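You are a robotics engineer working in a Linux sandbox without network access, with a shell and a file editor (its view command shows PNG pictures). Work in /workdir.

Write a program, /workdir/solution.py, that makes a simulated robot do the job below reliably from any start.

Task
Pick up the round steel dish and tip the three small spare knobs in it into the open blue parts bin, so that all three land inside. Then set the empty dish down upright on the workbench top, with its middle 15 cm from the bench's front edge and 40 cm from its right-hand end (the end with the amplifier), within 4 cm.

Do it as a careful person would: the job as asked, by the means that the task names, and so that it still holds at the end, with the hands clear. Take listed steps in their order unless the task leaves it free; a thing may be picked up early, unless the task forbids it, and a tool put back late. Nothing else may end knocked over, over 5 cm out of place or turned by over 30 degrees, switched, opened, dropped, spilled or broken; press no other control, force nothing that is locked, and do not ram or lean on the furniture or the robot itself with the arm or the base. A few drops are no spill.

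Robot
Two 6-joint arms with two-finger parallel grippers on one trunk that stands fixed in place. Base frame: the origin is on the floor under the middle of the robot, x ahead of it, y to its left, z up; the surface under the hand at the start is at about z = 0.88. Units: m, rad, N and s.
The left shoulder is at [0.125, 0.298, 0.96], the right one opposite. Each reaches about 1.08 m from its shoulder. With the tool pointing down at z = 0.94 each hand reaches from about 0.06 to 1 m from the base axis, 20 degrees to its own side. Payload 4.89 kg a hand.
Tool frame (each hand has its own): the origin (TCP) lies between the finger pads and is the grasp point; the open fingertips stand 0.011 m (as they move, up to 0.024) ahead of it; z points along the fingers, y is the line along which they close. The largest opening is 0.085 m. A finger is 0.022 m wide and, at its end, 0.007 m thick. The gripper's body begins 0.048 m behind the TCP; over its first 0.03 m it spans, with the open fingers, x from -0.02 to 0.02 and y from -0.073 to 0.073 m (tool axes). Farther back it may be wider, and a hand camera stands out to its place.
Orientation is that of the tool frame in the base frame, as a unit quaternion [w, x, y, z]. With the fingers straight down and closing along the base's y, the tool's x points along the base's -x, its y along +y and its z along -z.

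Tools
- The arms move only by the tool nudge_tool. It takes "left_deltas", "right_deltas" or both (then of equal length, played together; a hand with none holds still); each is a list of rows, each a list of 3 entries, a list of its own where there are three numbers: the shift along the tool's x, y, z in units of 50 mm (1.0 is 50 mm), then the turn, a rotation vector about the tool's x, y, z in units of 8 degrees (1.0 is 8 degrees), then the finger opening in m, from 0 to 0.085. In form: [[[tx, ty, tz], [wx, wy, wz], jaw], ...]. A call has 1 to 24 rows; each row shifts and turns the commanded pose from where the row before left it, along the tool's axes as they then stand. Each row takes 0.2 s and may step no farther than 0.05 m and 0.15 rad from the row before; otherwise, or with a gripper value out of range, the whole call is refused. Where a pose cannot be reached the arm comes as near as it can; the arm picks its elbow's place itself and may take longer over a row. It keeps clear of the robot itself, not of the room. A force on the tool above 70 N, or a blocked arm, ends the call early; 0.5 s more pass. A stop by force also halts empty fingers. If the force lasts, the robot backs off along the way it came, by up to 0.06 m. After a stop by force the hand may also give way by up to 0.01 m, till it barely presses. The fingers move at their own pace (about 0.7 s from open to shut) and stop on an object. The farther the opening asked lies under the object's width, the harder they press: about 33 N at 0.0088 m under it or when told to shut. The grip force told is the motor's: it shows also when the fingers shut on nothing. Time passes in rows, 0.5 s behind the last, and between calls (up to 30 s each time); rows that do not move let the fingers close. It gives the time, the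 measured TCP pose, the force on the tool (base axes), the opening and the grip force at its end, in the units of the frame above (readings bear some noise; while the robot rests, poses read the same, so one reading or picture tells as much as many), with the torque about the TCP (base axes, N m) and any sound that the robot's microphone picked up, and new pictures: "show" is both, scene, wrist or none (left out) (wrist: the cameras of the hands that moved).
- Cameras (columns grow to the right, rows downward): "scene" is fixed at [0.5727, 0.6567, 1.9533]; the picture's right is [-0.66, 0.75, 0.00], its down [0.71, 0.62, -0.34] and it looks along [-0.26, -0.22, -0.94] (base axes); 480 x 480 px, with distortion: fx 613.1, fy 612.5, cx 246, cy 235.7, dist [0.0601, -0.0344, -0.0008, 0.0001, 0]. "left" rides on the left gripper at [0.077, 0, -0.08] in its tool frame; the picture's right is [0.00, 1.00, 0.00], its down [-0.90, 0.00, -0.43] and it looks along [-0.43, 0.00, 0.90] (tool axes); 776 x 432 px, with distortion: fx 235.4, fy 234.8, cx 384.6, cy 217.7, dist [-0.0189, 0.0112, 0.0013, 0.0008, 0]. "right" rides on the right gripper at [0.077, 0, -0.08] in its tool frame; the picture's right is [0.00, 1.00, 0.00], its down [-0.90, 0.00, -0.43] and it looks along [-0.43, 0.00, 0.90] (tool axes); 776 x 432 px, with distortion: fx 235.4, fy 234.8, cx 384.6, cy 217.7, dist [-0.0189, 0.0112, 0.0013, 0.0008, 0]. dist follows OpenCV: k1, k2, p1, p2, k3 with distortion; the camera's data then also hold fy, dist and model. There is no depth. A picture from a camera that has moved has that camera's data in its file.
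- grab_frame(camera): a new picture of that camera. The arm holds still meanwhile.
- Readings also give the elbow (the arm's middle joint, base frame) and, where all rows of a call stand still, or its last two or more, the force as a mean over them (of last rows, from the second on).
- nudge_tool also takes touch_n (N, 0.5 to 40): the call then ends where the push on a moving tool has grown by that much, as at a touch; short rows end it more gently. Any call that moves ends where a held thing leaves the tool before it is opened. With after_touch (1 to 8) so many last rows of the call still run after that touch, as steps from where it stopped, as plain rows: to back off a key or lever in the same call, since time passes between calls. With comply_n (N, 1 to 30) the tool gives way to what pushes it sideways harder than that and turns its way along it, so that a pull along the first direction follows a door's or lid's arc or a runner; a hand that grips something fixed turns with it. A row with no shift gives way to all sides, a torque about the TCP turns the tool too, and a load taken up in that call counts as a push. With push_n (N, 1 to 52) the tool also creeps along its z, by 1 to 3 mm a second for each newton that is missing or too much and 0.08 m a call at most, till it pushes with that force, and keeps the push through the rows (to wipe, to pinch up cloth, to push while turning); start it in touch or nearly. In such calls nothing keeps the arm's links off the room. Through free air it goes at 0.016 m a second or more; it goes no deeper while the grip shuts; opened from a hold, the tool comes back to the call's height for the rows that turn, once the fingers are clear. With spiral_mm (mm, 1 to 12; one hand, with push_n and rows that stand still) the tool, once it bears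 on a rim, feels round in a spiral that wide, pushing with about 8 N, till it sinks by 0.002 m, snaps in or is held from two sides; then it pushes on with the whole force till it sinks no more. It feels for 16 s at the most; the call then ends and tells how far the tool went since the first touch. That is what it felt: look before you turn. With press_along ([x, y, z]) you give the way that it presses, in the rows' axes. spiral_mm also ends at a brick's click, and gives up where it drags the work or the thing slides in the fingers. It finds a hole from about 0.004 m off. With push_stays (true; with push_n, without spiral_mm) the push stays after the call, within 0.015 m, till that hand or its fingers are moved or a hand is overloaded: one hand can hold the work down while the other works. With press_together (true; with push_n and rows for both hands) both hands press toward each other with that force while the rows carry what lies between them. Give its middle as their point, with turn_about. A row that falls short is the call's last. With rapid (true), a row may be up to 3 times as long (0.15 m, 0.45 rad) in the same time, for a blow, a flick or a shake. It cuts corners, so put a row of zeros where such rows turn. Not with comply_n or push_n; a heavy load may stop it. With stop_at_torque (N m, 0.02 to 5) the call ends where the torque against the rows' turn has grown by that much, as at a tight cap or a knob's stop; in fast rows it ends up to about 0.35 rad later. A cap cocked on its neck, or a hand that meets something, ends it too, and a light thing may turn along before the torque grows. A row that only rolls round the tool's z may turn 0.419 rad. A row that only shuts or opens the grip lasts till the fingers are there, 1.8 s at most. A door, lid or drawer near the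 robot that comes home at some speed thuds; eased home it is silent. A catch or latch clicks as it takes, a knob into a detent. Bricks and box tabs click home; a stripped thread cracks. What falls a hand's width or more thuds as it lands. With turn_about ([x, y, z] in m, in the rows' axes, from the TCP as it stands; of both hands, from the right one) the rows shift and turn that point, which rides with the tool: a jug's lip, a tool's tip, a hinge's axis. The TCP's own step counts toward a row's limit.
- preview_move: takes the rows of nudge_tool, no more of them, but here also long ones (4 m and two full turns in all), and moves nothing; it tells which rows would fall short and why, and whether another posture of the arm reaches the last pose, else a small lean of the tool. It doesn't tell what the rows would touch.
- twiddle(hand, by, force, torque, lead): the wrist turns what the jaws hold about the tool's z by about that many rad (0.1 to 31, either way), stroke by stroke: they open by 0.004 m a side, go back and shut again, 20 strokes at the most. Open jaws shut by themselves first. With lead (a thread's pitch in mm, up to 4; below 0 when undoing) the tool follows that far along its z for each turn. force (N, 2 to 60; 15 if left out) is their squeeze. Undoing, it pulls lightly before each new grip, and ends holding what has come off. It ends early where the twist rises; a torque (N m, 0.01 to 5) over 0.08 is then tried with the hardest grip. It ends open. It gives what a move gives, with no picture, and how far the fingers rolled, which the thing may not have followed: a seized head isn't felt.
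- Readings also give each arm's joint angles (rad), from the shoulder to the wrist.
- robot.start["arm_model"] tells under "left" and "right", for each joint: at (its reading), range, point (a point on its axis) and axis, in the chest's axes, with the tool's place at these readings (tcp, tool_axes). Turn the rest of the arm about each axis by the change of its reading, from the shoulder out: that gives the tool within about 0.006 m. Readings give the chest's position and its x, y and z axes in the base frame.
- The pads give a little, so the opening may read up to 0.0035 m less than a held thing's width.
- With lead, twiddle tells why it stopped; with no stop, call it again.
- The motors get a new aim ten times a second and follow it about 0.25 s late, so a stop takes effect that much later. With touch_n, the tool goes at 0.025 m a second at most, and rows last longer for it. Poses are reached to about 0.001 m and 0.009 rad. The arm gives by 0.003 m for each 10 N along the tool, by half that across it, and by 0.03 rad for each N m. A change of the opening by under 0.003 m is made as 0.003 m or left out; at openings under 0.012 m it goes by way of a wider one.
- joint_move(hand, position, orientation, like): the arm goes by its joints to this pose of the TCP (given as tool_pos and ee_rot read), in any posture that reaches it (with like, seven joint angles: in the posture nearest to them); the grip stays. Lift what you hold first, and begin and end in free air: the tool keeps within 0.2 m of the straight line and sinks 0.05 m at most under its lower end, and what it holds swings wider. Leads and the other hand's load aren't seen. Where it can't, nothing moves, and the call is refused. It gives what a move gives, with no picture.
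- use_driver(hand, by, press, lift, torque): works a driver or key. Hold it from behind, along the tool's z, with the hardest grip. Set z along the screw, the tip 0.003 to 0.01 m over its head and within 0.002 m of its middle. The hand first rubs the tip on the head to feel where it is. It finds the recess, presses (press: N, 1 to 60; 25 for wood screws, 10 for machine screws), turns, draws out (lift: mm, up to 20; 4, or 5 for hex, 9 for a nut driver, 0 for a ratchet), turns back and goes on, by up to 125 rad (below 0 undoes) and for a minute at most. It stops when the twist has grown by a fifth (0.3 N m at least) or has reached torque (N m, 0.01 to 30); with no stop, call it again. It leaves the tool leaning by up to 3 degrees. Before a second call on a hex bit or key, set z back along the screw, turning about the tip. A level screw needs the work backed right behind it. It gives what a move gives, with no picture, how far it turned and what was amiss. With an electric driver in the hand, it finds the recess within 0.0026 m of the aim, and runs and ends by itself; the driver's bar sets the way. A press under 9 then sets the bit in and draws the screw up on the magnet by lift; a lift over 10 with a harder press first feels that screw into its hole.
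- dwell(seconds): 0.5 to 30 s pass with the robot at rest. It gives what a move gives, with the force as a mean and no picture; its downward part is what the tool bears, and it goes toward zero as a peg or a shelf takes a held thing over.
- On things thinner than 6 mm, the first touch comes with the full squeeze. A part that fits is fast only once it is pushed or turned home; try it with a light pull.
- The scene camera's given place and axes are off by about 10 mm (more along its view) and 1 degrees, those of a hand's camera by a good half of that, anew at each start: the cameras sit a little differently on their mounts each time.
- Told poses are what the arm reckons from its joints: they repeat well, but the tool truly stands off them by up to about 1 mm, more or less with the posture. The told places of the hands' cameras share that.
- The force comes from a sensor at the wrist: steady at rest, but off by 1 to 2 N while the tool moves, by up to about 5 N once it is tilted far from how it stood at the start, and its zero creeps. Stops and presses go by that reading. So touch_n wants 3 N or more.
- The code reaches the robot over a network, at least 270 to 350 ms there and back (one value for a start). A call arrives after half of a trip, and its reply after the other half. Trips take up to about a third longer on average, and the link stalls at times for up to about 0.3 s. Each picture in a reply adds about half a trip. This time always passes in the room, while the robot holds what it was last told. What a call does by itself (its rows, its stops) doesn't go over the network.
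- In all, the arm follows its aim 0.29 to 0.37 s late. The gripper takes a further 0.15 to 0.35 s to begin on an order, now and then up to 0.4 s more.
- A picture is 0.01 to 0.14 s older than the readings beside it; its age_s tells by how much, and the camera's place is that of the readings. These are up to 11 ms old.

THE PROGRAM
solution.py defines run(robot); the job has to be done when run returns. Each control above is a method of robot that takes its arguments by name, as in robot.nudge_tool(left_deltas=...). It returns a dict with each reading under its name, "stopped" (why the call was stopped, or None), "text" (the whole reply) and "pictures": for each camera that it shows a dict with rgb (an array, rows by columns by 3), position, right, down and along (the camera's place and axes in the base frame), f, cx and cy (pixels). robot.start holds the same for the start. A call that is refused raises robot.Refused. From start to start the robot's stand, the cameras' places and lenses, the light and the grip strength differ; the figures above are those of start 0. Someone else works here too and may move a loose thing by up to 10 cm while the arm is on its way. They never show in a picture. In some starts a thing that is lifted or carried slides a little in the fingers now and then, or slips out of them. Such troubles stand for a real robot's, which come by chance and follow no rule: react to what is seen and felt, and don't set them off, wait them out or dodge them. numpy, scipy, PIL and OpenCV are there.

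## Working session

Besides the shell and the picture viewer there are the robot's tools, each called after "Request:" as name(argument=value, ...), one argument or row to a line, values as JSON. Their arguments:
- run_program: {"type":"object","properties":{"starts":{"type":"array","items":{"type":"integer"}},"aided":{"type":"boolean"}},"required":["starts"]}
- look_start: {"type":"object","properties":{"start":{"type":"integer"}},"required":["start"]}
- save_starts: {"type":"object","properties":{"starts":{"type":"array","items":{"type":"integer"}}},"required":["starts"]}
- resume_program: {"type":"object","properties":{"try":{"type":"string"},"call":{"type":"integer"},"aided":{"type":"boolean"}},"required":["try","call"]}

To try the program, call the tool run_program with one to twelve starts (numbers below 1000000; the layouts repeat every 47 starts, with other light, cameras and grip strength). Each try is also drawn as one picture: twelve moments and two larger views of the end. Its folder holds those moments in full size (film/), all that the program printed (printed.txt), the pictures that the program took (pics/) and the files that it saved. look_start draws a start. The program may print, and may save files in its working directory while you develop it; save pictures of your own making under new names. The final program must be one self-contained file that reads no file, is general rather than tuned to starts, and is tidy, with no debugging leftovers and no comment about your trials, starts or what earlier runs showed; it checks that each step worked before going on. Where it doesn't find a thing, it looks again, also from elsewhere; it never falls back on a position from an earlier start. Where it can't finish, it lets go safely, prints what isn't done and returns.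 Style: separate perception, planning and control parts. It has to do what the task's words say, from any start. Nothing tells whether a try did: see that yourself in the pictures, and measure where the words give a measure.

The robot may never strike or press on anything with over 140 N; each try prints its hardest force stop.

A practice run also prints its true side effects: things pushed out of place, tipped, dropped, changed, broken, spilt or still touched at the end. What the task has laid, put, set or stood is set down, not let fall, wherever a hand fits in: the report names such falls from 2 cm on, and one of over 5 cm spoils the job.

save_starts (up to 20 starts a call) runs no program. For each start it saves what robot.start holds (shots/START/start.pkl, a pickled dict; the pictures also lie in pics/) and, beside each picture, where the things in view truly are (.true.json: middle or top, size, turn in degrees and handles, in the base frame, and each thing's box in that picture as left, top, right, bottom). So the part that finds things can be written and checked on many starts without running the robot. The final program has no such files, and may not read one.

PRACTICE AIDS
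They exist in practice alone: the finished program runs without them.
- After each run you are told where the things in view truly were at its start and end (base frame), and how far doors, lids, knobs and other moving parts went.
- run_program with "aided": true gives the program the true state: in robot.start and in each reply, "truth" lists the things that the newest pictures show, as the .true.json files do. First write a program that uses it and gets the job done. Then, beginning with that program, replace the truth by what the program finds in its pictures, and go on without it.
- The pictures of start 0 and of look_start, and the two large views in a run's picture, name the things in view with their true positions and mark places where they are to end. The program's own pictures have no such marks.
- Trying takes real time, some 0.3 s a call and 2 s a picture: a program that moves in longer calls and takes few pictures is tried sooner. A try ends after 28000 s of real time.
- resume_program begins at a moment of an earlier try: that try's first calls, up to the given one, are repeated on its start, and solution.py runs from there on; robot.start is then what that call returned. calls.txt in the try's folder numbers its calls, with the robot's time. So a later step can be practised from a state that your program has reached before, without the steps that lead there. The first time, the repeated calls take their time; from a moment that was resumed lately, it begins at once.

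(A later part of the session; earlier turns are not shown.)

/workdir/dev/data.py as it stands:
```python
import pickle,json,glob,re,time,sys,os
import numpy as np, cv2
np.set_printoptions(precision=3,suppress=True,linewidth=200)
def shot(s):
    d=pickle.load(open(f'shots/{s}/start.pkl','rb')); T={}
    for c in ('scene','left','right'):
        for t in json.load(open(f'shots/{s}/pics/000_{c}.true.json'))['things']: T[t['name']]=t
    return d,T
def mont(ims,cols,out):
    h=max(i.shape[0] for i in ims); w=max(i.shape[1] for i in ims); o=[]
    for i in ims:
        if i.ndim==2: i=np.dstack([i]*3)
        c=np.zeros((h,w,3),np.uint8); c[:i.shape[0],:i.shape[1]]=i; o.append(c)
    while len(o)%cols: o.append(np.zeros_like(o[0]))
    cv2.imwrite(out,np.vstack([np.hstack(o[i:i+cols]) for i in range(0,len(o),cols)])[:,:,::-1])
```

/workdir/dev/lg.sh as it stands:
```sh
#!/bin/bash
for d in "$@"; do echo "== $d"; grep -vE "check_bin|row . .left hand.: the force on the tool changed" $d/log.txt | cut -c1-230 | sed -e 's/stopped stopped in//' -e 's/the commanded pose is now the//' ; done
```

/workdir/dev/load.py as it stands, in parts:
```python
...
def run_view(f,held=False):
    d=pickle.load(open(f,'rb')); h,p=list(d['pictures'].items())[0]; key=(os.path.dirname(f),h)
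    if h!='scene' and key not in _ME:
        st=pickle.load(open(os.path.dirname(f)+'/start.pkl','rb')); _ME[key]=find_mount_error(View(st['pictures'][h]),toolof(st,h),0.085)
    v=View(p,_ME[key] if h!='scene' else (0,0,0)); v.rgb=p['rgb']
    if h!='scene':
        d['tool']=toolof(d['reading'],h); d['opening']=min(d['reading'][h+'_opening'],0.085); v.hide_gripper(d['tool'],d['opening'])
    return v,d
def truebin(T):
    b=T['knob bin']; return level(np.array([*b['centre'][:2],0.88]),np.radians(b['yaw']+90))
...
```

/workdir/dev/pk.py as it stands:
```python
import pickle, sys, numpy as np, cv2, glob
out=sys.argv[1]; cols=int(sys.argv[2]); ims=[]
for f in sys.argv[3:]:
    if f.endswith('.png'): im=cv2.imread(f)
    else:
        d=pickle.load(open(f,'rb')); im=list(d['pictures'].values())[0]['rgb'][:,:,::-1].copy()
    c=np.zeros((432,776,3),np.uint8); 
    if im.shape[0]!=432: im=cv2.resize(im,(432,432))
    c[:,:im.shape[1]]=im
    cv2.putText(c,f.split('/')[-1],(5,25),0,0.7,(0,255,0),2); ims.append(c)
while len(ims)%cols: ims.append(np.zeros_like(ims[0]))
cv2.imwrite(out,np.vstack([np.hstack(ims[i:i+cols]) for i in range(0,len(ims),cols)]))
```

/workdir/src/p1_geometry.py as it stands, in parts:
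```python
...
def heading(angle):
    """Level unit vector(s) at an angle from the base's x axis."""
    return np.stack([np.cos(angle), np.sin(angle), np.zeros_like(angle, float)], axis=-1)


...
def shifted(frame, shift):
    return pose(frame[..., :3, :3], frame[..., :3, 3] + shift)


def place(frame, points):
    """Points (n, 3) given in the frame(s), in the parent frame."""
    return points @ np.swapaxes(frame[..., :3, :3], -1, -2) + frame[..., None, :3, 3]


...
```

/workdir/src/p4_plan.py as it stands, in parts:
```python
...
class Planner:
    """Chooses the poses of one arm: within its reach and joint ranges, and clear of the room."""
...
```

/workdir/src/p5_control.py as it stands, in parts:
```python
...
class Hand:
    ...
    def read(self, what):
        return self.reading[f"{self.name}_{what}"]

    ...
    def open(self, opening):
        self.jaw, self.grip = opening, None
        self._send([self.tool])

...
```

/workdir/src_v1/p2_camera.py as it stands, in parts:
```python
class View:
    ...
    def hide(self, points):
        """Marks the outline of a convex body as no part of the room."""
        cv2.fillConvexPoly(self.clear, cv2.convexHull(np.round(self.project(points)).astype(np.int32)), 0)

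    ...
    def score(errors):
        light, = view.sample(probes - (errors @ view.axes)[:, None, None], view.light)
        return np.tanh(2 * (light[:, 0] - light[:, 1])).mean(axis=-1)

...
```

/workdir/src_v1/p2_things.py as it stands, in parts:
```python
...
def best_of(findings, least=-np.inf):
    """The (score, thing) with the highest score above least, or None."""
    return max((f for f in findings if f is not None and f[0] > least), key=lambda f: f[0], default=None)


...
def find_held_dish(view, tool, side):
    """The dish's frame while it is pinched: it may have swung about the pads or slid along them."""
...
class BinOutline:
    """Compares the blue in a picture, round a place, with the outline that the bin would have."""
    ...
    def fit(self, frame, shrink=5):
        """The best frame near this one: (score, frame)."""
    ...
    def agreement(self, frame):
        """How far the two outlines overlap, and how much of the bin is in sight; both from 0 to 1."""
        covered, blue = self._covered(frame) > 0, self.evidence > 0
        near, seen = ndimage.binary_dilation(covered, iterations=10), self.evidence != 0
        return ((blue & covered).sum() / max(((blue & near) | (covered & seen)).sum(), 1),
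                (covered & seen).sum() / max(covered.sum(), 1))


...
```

```bash
cd /workdir; head -14 runs/011_start15/log.txt | cut -c1-200; head -20 runs/011_start13/log.txt | cut -c1-200; dev/lg.sh runs/011_start16 runs/011_start12; python dev/pk.py /tmp/a.png 2 runs/011_start15/0{3,4,5}.pkl runs/011_start13/03.pkl
```

```text
t10 check_bin overlap 0.97 0.97 sight 1.00 shift 0.000 firm 826
t10 bin 0.97 lead 765 err [2. 0.] -0 [[51.0, 0.0], [-28.0, -2.0]]
t17 dish 0.65 knobs 3 err [-1.  2.]
t26 held slip [ 1. -0. -1.] [ 0.  0. -3.] true [1. 0. 0.] o 5.2 F 38
t32 stage slip [ 2.  0. -2.] [-0.  0. -2.] true [ 0.  1. -0.] o 5.2 F 38 lip [-20.  15.  40.] psi 75 phi 150
t37 check_bin overlap 0.96 0.97 sight 1.00 shift 0.003 firm 781
t37 bin 0.98 lead 1627 err [-3. -1.] -0 [[50.0, 1.0], [-30.0, -0.0]]
t44 stage slip [ 1.  0. -1.] [-0.  0. -1.] true [ 1.  0. -1.] o 5.2 F 38 lip [-20.  15.  40.] psi 75 phi 150
t48 check_bin overlap 0.98 0.98 sight 1.00 shift 0.000 firm 877
t48 bin 0.97 lead 2461 err [-3. -1.] -0 [[48.0, 2.0], [-30.0, 2.0]]
t55 stage slip [ 1. -0. -1.] [ 0.  0. -2.] true [ 1.  0. -0.] o 5.2 F 38 lip [-20.  15.  40.] psi 75 phi 150
t59 check_bin overlap 0.97 0.97 sight 1.00 shift 0.000 firm 835
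t59 bin 0.97 lead 2994 err [-3.  1.] -1 [[49.0, 0.0], [-29.0, 0.0]]
t64 stage slip [ 2.  0. -1.] [-0.  0. -1.] true [ 1.  0. -0.] o 5.2 F 38 lip [-20.  15.  40.] psi 75 phi 150
t14 check_bin overlap 0.97 0.97 sight 0.99 shift 0.000 firm 831
t14 bin 0.96 lead 789 err [1. 1.] 0 [[49.0, 0.0], [-30.0, 0.0]]
t21 dish 0.68 knobs 3 err [2. 0.]
t30 held slip [1. 0. 0.] [-0.  0. -4.] true [1. 0. 1.] o 5.3 F 32
t36 stage slip [1. 0. 1.] [-0.  0. -3.] true [1. 0. 1.] o 5.3 F 31 lip [-20.  15.  40.] psi 75 phi 150
t40 check_bin overlap 0.97 0.97 sight 1.00 shift 0.000 firm 814
t40 bin 0.98 lead 1282 err [1. 1.] 1 [[49.0, 0.0], [-29.0, 0.0]]
t46 stage slip [0. 0. 0.] [-0.  0. -3.] true [ 1. -0.  0.] o 5.3 F 31 lip [-20.  15.  40.] psi 75 phi 150
t50 check_bin overlap 0.97 0.97 sight 0.99 shift 0.000 firm 808
t50 bin 0.98 lead 1769 err [1. 1.] 1 [[49.0, 0.0], [-30.0, 0.0]]
t56 stage slip [-0.  0.  0.] [-0. -0. -1.] true [ 1. -1.  1.] o 5.3 F 31 lip [-20.  15.  40.] psi 75 phi 150
t60 check_bin overlap 0.97 0.97 sight 0.99 shift 0.000 firm 819
t60 bin 0.98 lead 2253 err [1. 1.] 1 [[49.0, 0.0], [-29.0, 0.0]]
t65 stage slip [0. 3. 2.] [-0.  0. -4.] true [1. 0. 2.] o 4.8 F 31 lip [-20.  15.  40.] psi 75 phi 150
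t70 check_bin overlap 0.97 0.97 sight 0.97 shift 0.000 firm 812
t70 bin 0.97 lead 2372 err [-0.  2.] 1 [[49.0, 0.0], [-29.0, 0.0]]
t79 stage slip [0. 2. 2.] [-0.  0. -4.] true [ 1. -0.  2.] o 4.8 F 31 lip [-20.  15.  40.] psi 75 phi 150
t84 check_bin overlap 0.97 0.97 sight 1.00 shift 0.000 firm 822
t84 bin 0.98 lead 2894 err [1. 1.] 1 [[49.0, 0.0], [-30.0, 0.0]]
t90 stage slip [0. 2. 2.] [-0.  0. -4.] true [ 1. -0.  3.] o 4.8 F 30 lip [-20.  15.  40.] psi 75 phi 150
== runs/011_start16
t10 bin 0.96 lead 1491 err [ 2. -1.] -0 [[50.0, 0.0], [-30.0, 0.0]]
t21 dish 0.70 knobs 3 err [-2.  2.]
t24 dish 0.74 knobs 3 err [-2.  3.]
t33 held slip [-0. -1. -2.] [ 0. -0. -2.] true [-4. -0.  1.] o 3.6 F 20
t37  row 6 (left hand): the held thing left the tool;    at [ 0.706 -0.026  1.064] open 0.0
t47 dish 0.72 knobs 3 err [2. 3.]
t52 dish 0.65 knobs 3 err [-2.  2.]
t62 held slip [ 1.  0. -2.] [-0.  0. -4.] true [-3. -0.  2.] o 4.4 F 21
t70 stage slip [ 1. -1. -3.] [ 0.  0. -4.] true [-2. -0.  3.] o 3.6 F 20 lip [-20.  20.  40.] psi 90 phi -150
t83 poured, knobs 0 slip [ 1. -2. -3.] [ 0.  0. -5.] true [-2.  0.  3.] o 3.6 F 19 wh [-6, 34, 15] 99 91.0 bl [-87, 15, 11] 0 -176.0 cr [-28, 19, 11] 180 101.0 br [-30, -4, 11] 0 -136.0 go [49, 0, 11] 0 -135.0
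t88  row 15 (left hand): the held thing left the tool;   at [ 0.716 -0.091  0.973] open 0.0
t97 dish 0.69 knobs 1 err [ 0. -1.]
t100 dish 0.73 knobs 0 err [ 3. -1.]
t112 dish 0.76 knobs 0 err [ 3. -1.]
t115 dish 0.77 knobs 0 err [3. 0.]
t124 held slip [ 0. -1.  1.] [-0. -0.  3.] true [-1.  0.  1.] o 5.2 F 21
t128  row 6 (left hand): the held thing left the tool;    at [ 0.611 -0.069  0.949] open 0.0
t135 dish 0.75 knobs 0 err [3. 0.]
t138 dish 0.76 knobs 0 err [2. 1.]
t147 held slip [ 1. -1. -1.] [-0. -0.  0.] true [ 0. -0.  4.] o 5.2 F 21
t151 hover slip [ 0. -0. -0.] [ 0.  0. -2.] true [-0.  0.  4.] o 5.2 F 22
t159 dish 0.63 knobs 0 err [ 2. -1.]
t164 count 5 of 5 wh [-6, 34, 15] 99 91.0 bl [-87, 15, 11] 0 -176.0 cr [-28, 19, 11] 180 101.0 br [-30, -4, 11] 0 -136.0 go [49, 0, 11] 0 -135.0
== runs/011_start12
t10 bin 0.96 lead 1033 err [ 4. -0.] 0 [[48.0, -3.0], [-31.0, -1.0]]
t20 dish 0.77 knobs 3 err [ 0. -1.]
t29 held slip [0. 0. 1.] [-0.  0. -1.] true [2. 0. 0.] o 2.7 F 24
t37 stage slip [1. 0. 2.] [-0.  0. -3.] true [ 1.  1. -1.] o 2.7 F 24 lip [-20.  20.  40.] psi 90 phi -150
t49 poured, knobs 0 slip [1. 0. 1.] [-0.  0. -3.] true [ 2.  0. -0.] o 2.7 F 24 wh [-41, 23, 15] 99 -55.0 bl [25, 23, 11] 0 134.0 cr [-95, 58, 15] 99 -3.0 br [-30, 0, 11] 0 -135.0 go [51, 0, 11] 0 -135.0
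t56 hover slip [0. 0. 1.] [ 0. -0.  0.] true [1. 1. 1.] o 2.7 F 25
t64 dish 0.65 knobs 0 err [-1. -1.]
t72 count 5 of 5 wh [-41, 23, 15] 99 -55.0 bl [25, 23, 11] 0 134.0 cr [-95, 58, 15] 99 -3.0 br [-30, 0, 11] 0 -135.0 go [51, 0, 11] 0 -135.0
```

View /tmp/a.png

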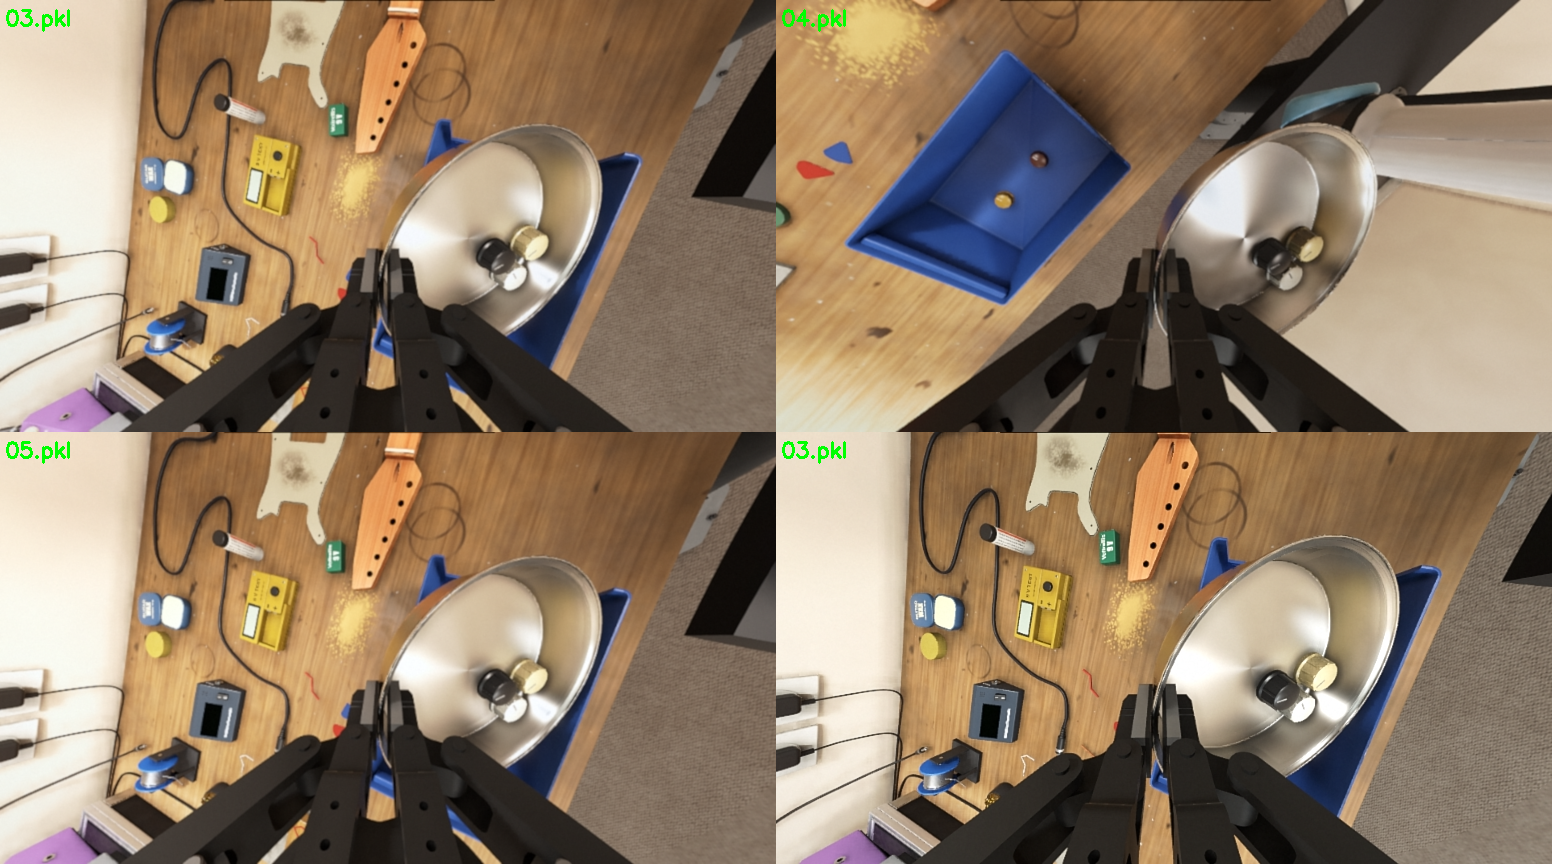

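```bash
cd /workdir; cat > /tmp/sl.py <<'E'
exec(open('dev/load.py').read())
for r in sorted(glob.glob('runs/00[4-9]*')+glob.glob('runs/01*')):
    out=[]
    for f in sorted(glob.glob(r+'/[0-9]*.pkl')):
        d=pickle.load(open(f,'rb')); rd=d.get('reading')
        if rd and 0.002<rd['left_opening']<0.01: out.append((rd['left_opening']*1000,rd['left_grip_force']))
    n=open(r+'/printed.txt').read().count('slipped')+open(r+'/printed.txt').read().count('left the tool')
    if out or n: print(r[5:],'slips',n,'F %.0f'%np.median([o[1] for o in out] or [0]),'o',sorted(set(round(o[0],1) for o in out)))
E
python /tmp/sl.py; python - <<'E'
import pickle
d=pickle.load(open('/workdir/runs/011_start16/03.pkl','rb')); print(d['reading']['text'])
E
```

```text
007_start4 slips 1 F 0 o []
008_start5 slips 0 F 41 o [3.9, 5.2]
008_start6 slips 1 F 29 o [2.6, 4.0, 5.0]
008_start7 slips 0 F 36 o [5.1]
009_start10 slips 0 F 41 o [5.2]
009_start11 slips 1 F 27 o [4.3, 4.9, 5.2]
009_start12 slips 0 F 27 o [5.1]
009_start13 slips 0 F 31 o [4.8]
009_start14 slips 0 F 40 o [3.2, 4.6, 4.9]
009_start16 slips 1 F 19 o [3.6, 5.2]
009_start17 slips 0 F 38 o [5.2]
009_start18 slips 0 F 28 o [3.9]
009_start19 slips 0 F 33 o [5.0]
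009_start20 slips 0 F 28 o [4.4]
009_start9 slips 0 F 33 o [5.3]
010_start12 slips 0 F 27 o [5.1]
010_start14 slips 1 F 41 o [4.6, 5.3]
010_start15 slips 0 F 38 o [5.2]
010_start17 slips 0 F 38 o [5.2]
010_start19 slips 0 F 33 o [5.0]
011_start12 slips 0 F 24 o [2.7]
011_start13 slips 0 F 30 o [2.7, 3.6, 4.8, 5.3]
011_start15 slips 0 F 38 o [5.2]
011_start16 slips 3 F 21 o [3.6, 4.4, 5.2]
time_s: 33.0
left_tool_pos: [0.7067, -0.0261, 0.95]
left_ee_rot: [0.087, 0.492, 0.853, 0.151]
left_force: [1.0, 0.9, -3.9]
left_wrist_torque: [-0.18, 0.34, -0.08]
left_opening: 0.0036
left_grip_force: 20.5
left_joint angles: [0.525, 0.696, 0.0, 1.203, 2.077, 1.874, -0.55]
left_elbow: [0.292, 0.2771, 1.2859]
right_tool_pos: [0.3998, -0.4498, 1.3004]
right_ee_rot: [0.0, 0.0, 1.0, 0.0]
right_force: [-0.3, 0.1, 0.2]
right_wrist_torque: [-0.01, -0.04, 0.0]
right_opening: 0.0852
right_grip_force: 0.2
right_joint angles: [-0.492, -0.323, 0.0, 1.419, 1.096, 1.571, -0.492]
right_elbow: [-0.056, -0.3501, 1.3632]
left joints allow a turn about the tool's z of: [2.443, -3.491]
chest position: [0.0002, -0.0001, 0.96]
chest axes: [[1.0, 0.0, -0.0001], [0.0, 1.0, 0.0], [0.0001, 0.0, 1.0]]
```

View /workdir/runs/011_start16/film.png

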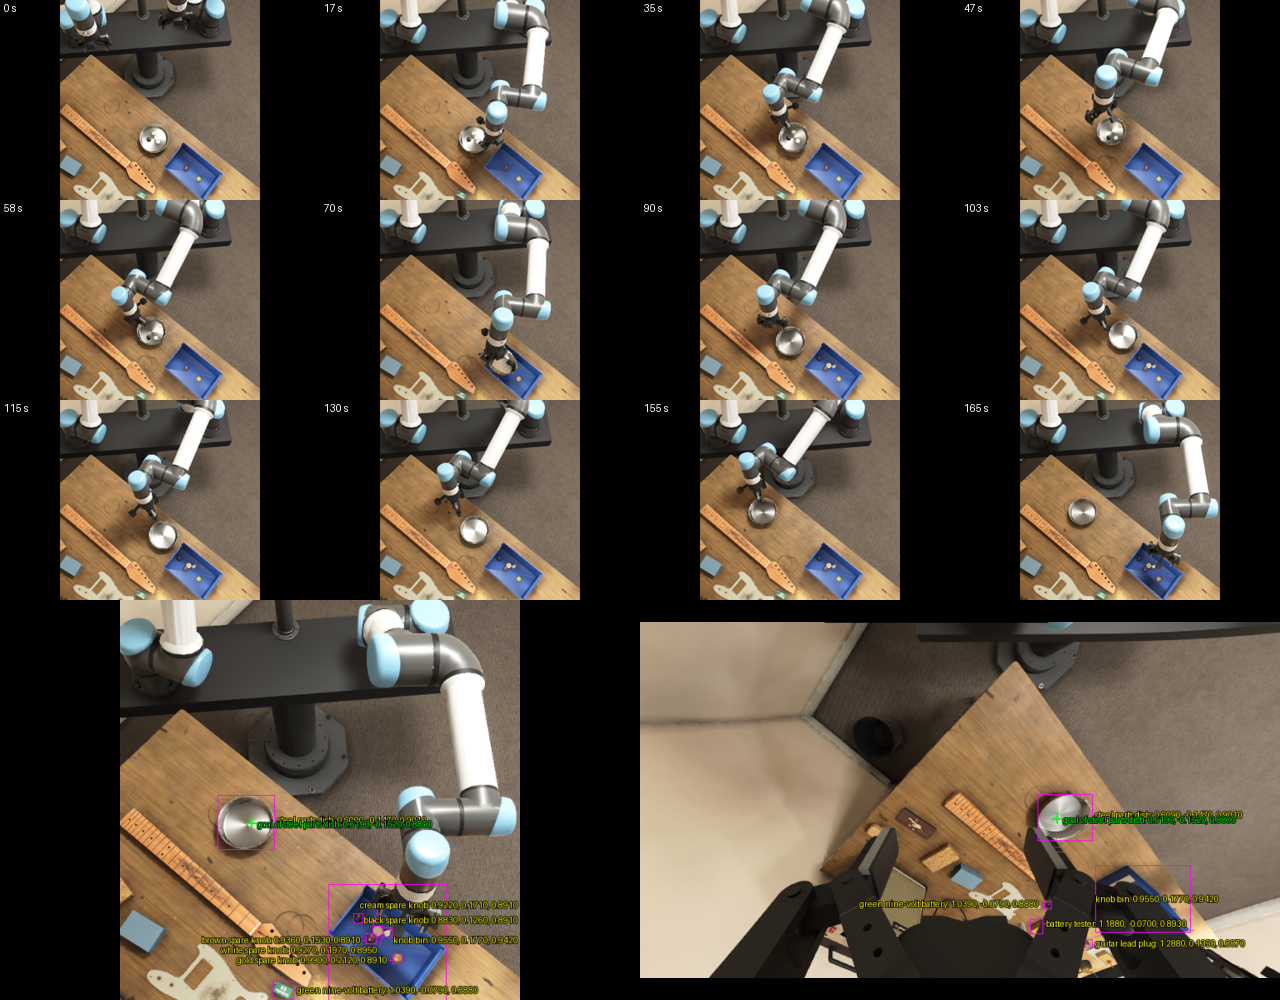

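```bash
cd /workdir; cat > dev/tc.py <<'E'
exec(open('dev/load.py').read())
fs=['runs/011_start15/03.pkl','runs/011_start15/05.pkl','runs/011_start13/03.pkl','runs/011_start13/11.pkl','runs/011_start12/03.pkl','runs/011_start16/08.pkl','runs/009_start20/03.pkl','runs/009_start16/04.pkl','runs/009_start17/03.pkl']
ims=[]
for f in fs:
    v,d=run_view(f)
    if d['opening']>0.01: print(f,'open'); continue
    fd=best_of(find_held_dish(v,d['tool'],s) for s in(1,-1)); v.hide(place(fd[1],1.05*Planner.DISH_SKIN))
    F=truebin(d['TR']); print(f)
    for r in (0.0,0.004,0.012,0.02,0.04,0.09):
        o=[]
        for a in (range(0,360,45) if r else [0]):
            G=shifted(F,r*heading(np.radians(a))); ol=BinOutline(v,G[:3,3]); ov,sg=ol.agreement(G); sc,fit=ol.fit(G,shrink=4)
            sh=np.linalg.norm(place(fit,ol.FACES.reshape(-1,3))-place(G,ol.FACES.reshape(-1,3)),axis=-1).max()
            o.append('%.2f/%.2f/%d/%d'%(ov,sg,sh*1000,sc-ol.score([G])[0]))
        print('  ',r,*o)
E
python dev/tc.py
```

```text
runs/011_start15/03.pkl
   0.0 0.82/0.09/2/76
   0.004 0.67/0.08/6/181 0.68/0.08/7/155 0.79/0.09/4/90 0.94/0.09/4/6 0.78/0.10/4/109 0.93/0.10/2/8 0.79/0.09/4/99 0.68/0.08/6/160
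   0.012 0.29/0.05/14/475 0.35/0.05/11/355 0.73/0.08/14/131 0.59/0.11/10/299 0.55/0.13/10/376 0.60/0.13/10/326 0.69/0.10/10/180 0.36/0.07/11/407
   0.02 0.17/0.05/20/593 0.23/0.04/19/466 0.68/0.07/20/160 0.45/0.12/18/473 0.37/0.17/18/707 0.45/0.16/18/560 0.60/0.12/20/285 0.23/0.07/19/581
   0.04 0.13/0.11/42/1011 0.09/0.04/41/672 0.72/0.06/40/207 0.29/0.17/39/911 0.24/0.27/40/1355 0.27/0.27/39/1264 0.42/0.18/40/657 0.07/0.13/41/1114
   0.09 0.04/0.38/92/2674 0.06/0.11/91/1154 0.79/0.05/92/266 0.19/0.24/90/1516 0.15/0.46/88/2735 0.13/0.56/90/2970 0.17/0.37/88/1917 0.03/0.44/91/2906
runs/011_start15/05.pkl
   0.0 0.93/0.07/2/5
   0.004 0.54/0.05/6/188 0.59/0.05/5/170 0.92/0.07/4/14 0.78/0.08/4/85 0.80/0.09/2/83 0.80/0.09/2/82 0.93/0.08/4/8 0.60/0.06/4/176
   0.012 0.28/0.05/14/385 0.36/0.04/14/305 0.83/0.06/14/50 0.54/0.09/12/253 0.42/0.12/10/441 0.55/0.11/11/279 0.81/0.09/10/72 0.38/0.06/12/330
   0.02 0.18/0.05/22/509 0.19/0.03/22/423 0.77/0.06/20/80 0.40/0.11/22/452 0.33/0.14/18/613 0.37/0.14/21/555 0.67/0.10/20/178 0.21/0.07/21/528
   0.04 0.15/0.11/42/887 0.12/0.04/41/602 0.83/0.05/40/121 0.27/0.15/38/802 0.21/0.23/38/1239 0.24/0.23/36/1121 0.45/0.15/40/486 0.08/0.12/39/1017
   0.09 0.05/0.39/92/2556 0.07/0.13/90/1101 0.93/0.04/92/155 0.16/0.23/89/1442 0.10/0.43/88/2719 0.11/0.53/87/2976 0.16/0.35/88/1731 0.03/0.45/89/2835
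runs/011_start13/03.pkl
   0.0 0.92/0.09/2/1
   0.004 0.79/0.08/4/86 0.78/0.08/7/75 0.86/0.09/6/45 0.78/0.10/6/98 0.69/0.11/6/191 0.81/0.11/2/79 0.91/0.10/4/3 0.83/0.09/4/49
   0.012 0.34/0.05/12/404 0.37/0.06/15/363 0.76/0.09/14/105 0.51/0.13/11/400 0.49/0.14/12/466 0.54/0.14/10/399 0.84/0.11/10/53 0.42/0.07/12/332
   0.02 0.17/0.05/18/563 0.20/0.04/20/506 0.68/0.09/20/175 0.41/0.14/19/563 0.34/0.18/20/797 0.43/0.17/18/604 0.75/0.12/18/140 0.24/0.06/16/525
   0.04 0.10/0.10/40/992 0.06/0.05/41/770 0.67/0.09/42/277 0.29/0.19/42/988 0.23/0.28/76/1158 0.27/0.28/38/1275 0.57/0.17/40/410 0.09/0.11/39/1002
   0.09 0.03/0.37/90/2733 0.03/0.14/91/1376 0.67/0.07/92/347 0.19/0.26/70/1361 0.16/0.41/90/2486 0.15/0.51/91/2745 0.21/0.35/88/1678 0.04/0.42/90/2857
runs/011_start13/11.pkl
   0.0 0.95/0.99/2/93
   0.004 0.91/0.99/4/293 0.94/0.99/2/165 0.97/0.99/0/0 0.94/0.99/4/179 0.91/0.99/4/366 0.91/0.99/7/362 0.93/0.99/6/188 0.91/0.99/6/344
   0.012 0.81/0.98/12/921 0.84/0.99/10/770 0.90/1.00/10/412 0.82/1.00/11/846 0.81/1.00/12/922 0.79/1.00/15/1008 0.87/0.99/14/563 0.81/0.98/14/928
   0.02 0.74/0.97/20/1382 0.73/0.98/18/1447 0.84/1.00/18/726 0.75/1.00/21/1376 0.72/1.00/20/1540 0.72/1.00/25/1520 0.82/0.98/24/847 0.71/0.97/22/1560
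   0.04 0.65/0.91/40/2456 0.57/0.97/40/2758 0.73/1.00/36/1604 0.57/1.00/36/2841 0.60/1.00/40/2923 0.56/1.00/41/2946 0.74/0.97/42/1700 0.59/0.91/41/2654
   0.09 0.50/0.66/90/4286 0.37/0.91/90/5482 0.54/1.00/88/3937 0.33/1.00/87/6191 0.37/0.91/90/5719 0.36/0.92/91/5681 0.58/0.92/92/3648 0.47/0.66/94/4325
runs/011_start12/03.pkl
   0.0 0.93/0.32/2/87
   0.004 0.90/0.30/7/149 0.92/0.31/7/125 0.85/0.33/8/324 0.86/0.33/6/275 0.91/0.33/4/158 0.95/0.32/2/57 0.94/0.31/2/65 0.90/0.30/4/202
   0.012 0.74/0.27/12/598 0.81/0.31/15/408 0.69/0.35/14/853 0.72/0.36/17/744 0.74/0.36/12/690 0.87/0.33/10/267 0.77/0.30/10/540 0.74/0.28/11/635
   0.02 0.59/0.24/20/1056 0.74/0.30/21/638 0.60/0.37/22/1306 0.64/0.40/20/1233 0.66/0.38/18/1032 0.82/0.34/18/422 0.62/0.29/16/1021 0.63/0.26/18/1042
   0.04 0.42/0.18/42/1831 0.59/0.27/43/1251 0.42/0.43/44/2540 0.50/0.45/42/2149 0.54/0.41/40/1802 0.76/0.36/35/766 0.51/0.32/38/1905 0.56/0.26/39/1823
   0.09 0.21/0.12/90/2709 0.29/0.25/91/2918 0.21/0.55/92/4911 0.41/0.41/90/2906 0.47/0.32/90/2293 0.73/0.35/86/1036 0.28/0.50/88/3919 0.29/0.37/90/3571
runs/011_start16/08.pkl
   0.0 0.90/0.26/2/43
   0.004 0.79/0.23/4/268 0.87/0.25/4/100 0.87/0.27/4/108 0.88/0.28/2/84 0.91/0.28/2/26 0.87/0.26/2/93 0.80/0.24/7/247 0.77/0.24/6/326
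   0.012 0.59/0.20/12/804 0.78/0.24/11/316 0.69/0.30/10/678 0.71/0.32/10/635 0.71/0.32/12/623 0.77/0.28/10/363 0.60/0.22/14/836 0.56/0.20/16/872
   0.02 0.48/0.16/22/1109 0.71/0.23/20/522 0.59/0.32/22/1053 0.60/0.37/20/1159 0.59/0.35/20/1101 0.70/0.29/18/663 0.47/0.21/20/1286 0.50/0.17/21/1255
   0.04 0.34/0.11/40/1744 0.51/0.22/41/1161 0.42/0.40/40/2265 0.46/0.45/38/2140 0.46/0.42/38/2079 0.59/0.32/39/1299 0.34/0.23/42/2265 0.37/0.16/42/2105
   0.09 0.10/0.06/90/2331 0.36/0.28/91/2489 0.23/0.59/88/4730 0.40/0.47/89/2701 0.34/0.39/90/2845 0.43/0.38/90/2294 0.15/0.41/92/4245 0.16/0.27/91/3573
runs/009_start20/03.pkl
   0.0 0.88/0.40/9/356
   0.004 0.90/0.38/8/269 0.89/0.39/10/308 0.86/0.41/10/464 0.84/0.41/10/550 0.84/0.41/12/533 0.89/0.40/5/330 0.92/0.38/7/166 0.94/0.38/4/102
   0.012 0.81/0.36/12/621 0.80/0.39/18/697 0.80/0.43/20/764 0.74/0.45/18/1116 0.75/0.44/19/1041 0.82/0.40/10/624 0.90/0.36/9/224 0.88/0.34/7/334
   0.02 0.70/0.33/19/1122 0.71/0.39/24/1178 0.74/0.46/28/1122 0.66/0.49/25/1631 0.68/0.47/23/1490 0.72/0.40/17/1107 0.82/0.33/14/574 0.74/0.30/14/863
   0.04 0.51/0.27/38/2232 0.52/0.39/42/2428 0.64/0.51/46/1946 0.52/0.57/45/2884 0.56/0.55/46/2581 0.56/0.43/41/2160 0.69/0.27/36/1385 0.48/0.20/34/2074
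   0.09 0.33/0.23/88/4131 0.31/0.44/93/5092 0.47/0.65/97/3950 0.34/0.71/96/5438 0.38/0.61/96/4653 0.33/0.53/92/4774 0.45/0.17/85/3160 0.11/0.03/83/3532
runs/009_start16/04.pkl
   0.0 0.94/0.26/0/0
   0.004 0.90/0.25/4/102 0.90/0.26/7/95 0.91/0.27/4/84 0.92/0.28/7/59 0.90/0.29/4/121 0.91/0.28/2/81 0.90/0.27/4/75 0.91/0.26/2/64
   0.012 0.78/0.21/12/388 0.83/0.23/15/253 0.81/0.26/12/346 0.85/0.31/15/262 0.82/0.32/12/379 0.83/0.31/11/313 0.80/0.27/12/386 0.82/0.23/11/284
   0.02 0.69/0.19/20/591 0.78/0.22/19/411 0.72/0.27/24/596 0.76/0.35/23/592 0.74/0.37/20/682 0.78/0.34/20/506 0.70/0.27/20/670 0.73/0.20/19/503
   0.04 0.52/0.13/40/1124 0.76/0.19/42/801 0.56/0.30/40/1412 0.57/0.45/43/1582 0.56/0.50/40/1707 0.64/0.41/41/1121 0.50/0.27/40/1480 0.61/0.14/40/976
   0.09 0.24/0.05/90/2118 0.66/0.15/93/1361 0.33/0.40/90/3245 0.31/0.74/90/4533 0.38/0.69/90/3376 0.48/0.48/89/2148 0.26/0.30/90/3345 0.46/0.07/91/1823
runs/009_start17/03.pkl
   0.0 0.93/0.41/2/77
   0.004 0.90/0.39/6/157 0.90/0.40/7/155 0.89/0.41/8/200 0.90/0.42/8/164 0.92/0.43/4/112 0.94/0.42/2/31 0.94/0.41/4/46 0.91/0.40/4/119
   0.012 0.82/0.35/12/437 0.83/0.37/15/377 0.81/0.41/14/495 0.86/0.45/13/334 0.85/0.47/12/384 0.92/0.44/7/137 0.88/0.41/10/241 0.83/0.37/10/404
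   0.02 0.73/0.32/20/731 0.78/0.34/24/592 0.74/0.41/24/751 0.79/0.48/20/678 0.78/0.50/18/682 0.87/0.47/15/304 0.80/0.41/16/532 0.75/0.35/20/682
   0.04 0.58/0.23/42/1373 0.71/0.27/43/1144 0.62/0.42/44/1444 0.65/0.57/43/1562 0.70/0.56/40/1196 0.81/0.48/35/519 0.64/0.40/40/1243 0.62/0.29/40/1290
   0.09 0.37/0.07/90/2469 0.74/0.15/94/1932 0.38/0.47/92/3435 0.38/0.76/91/4015 0.54/0.59/90/2327 0.77/0.45/86/933 0.45/0.40/88/2753 0.46/0.20/90/2473
```

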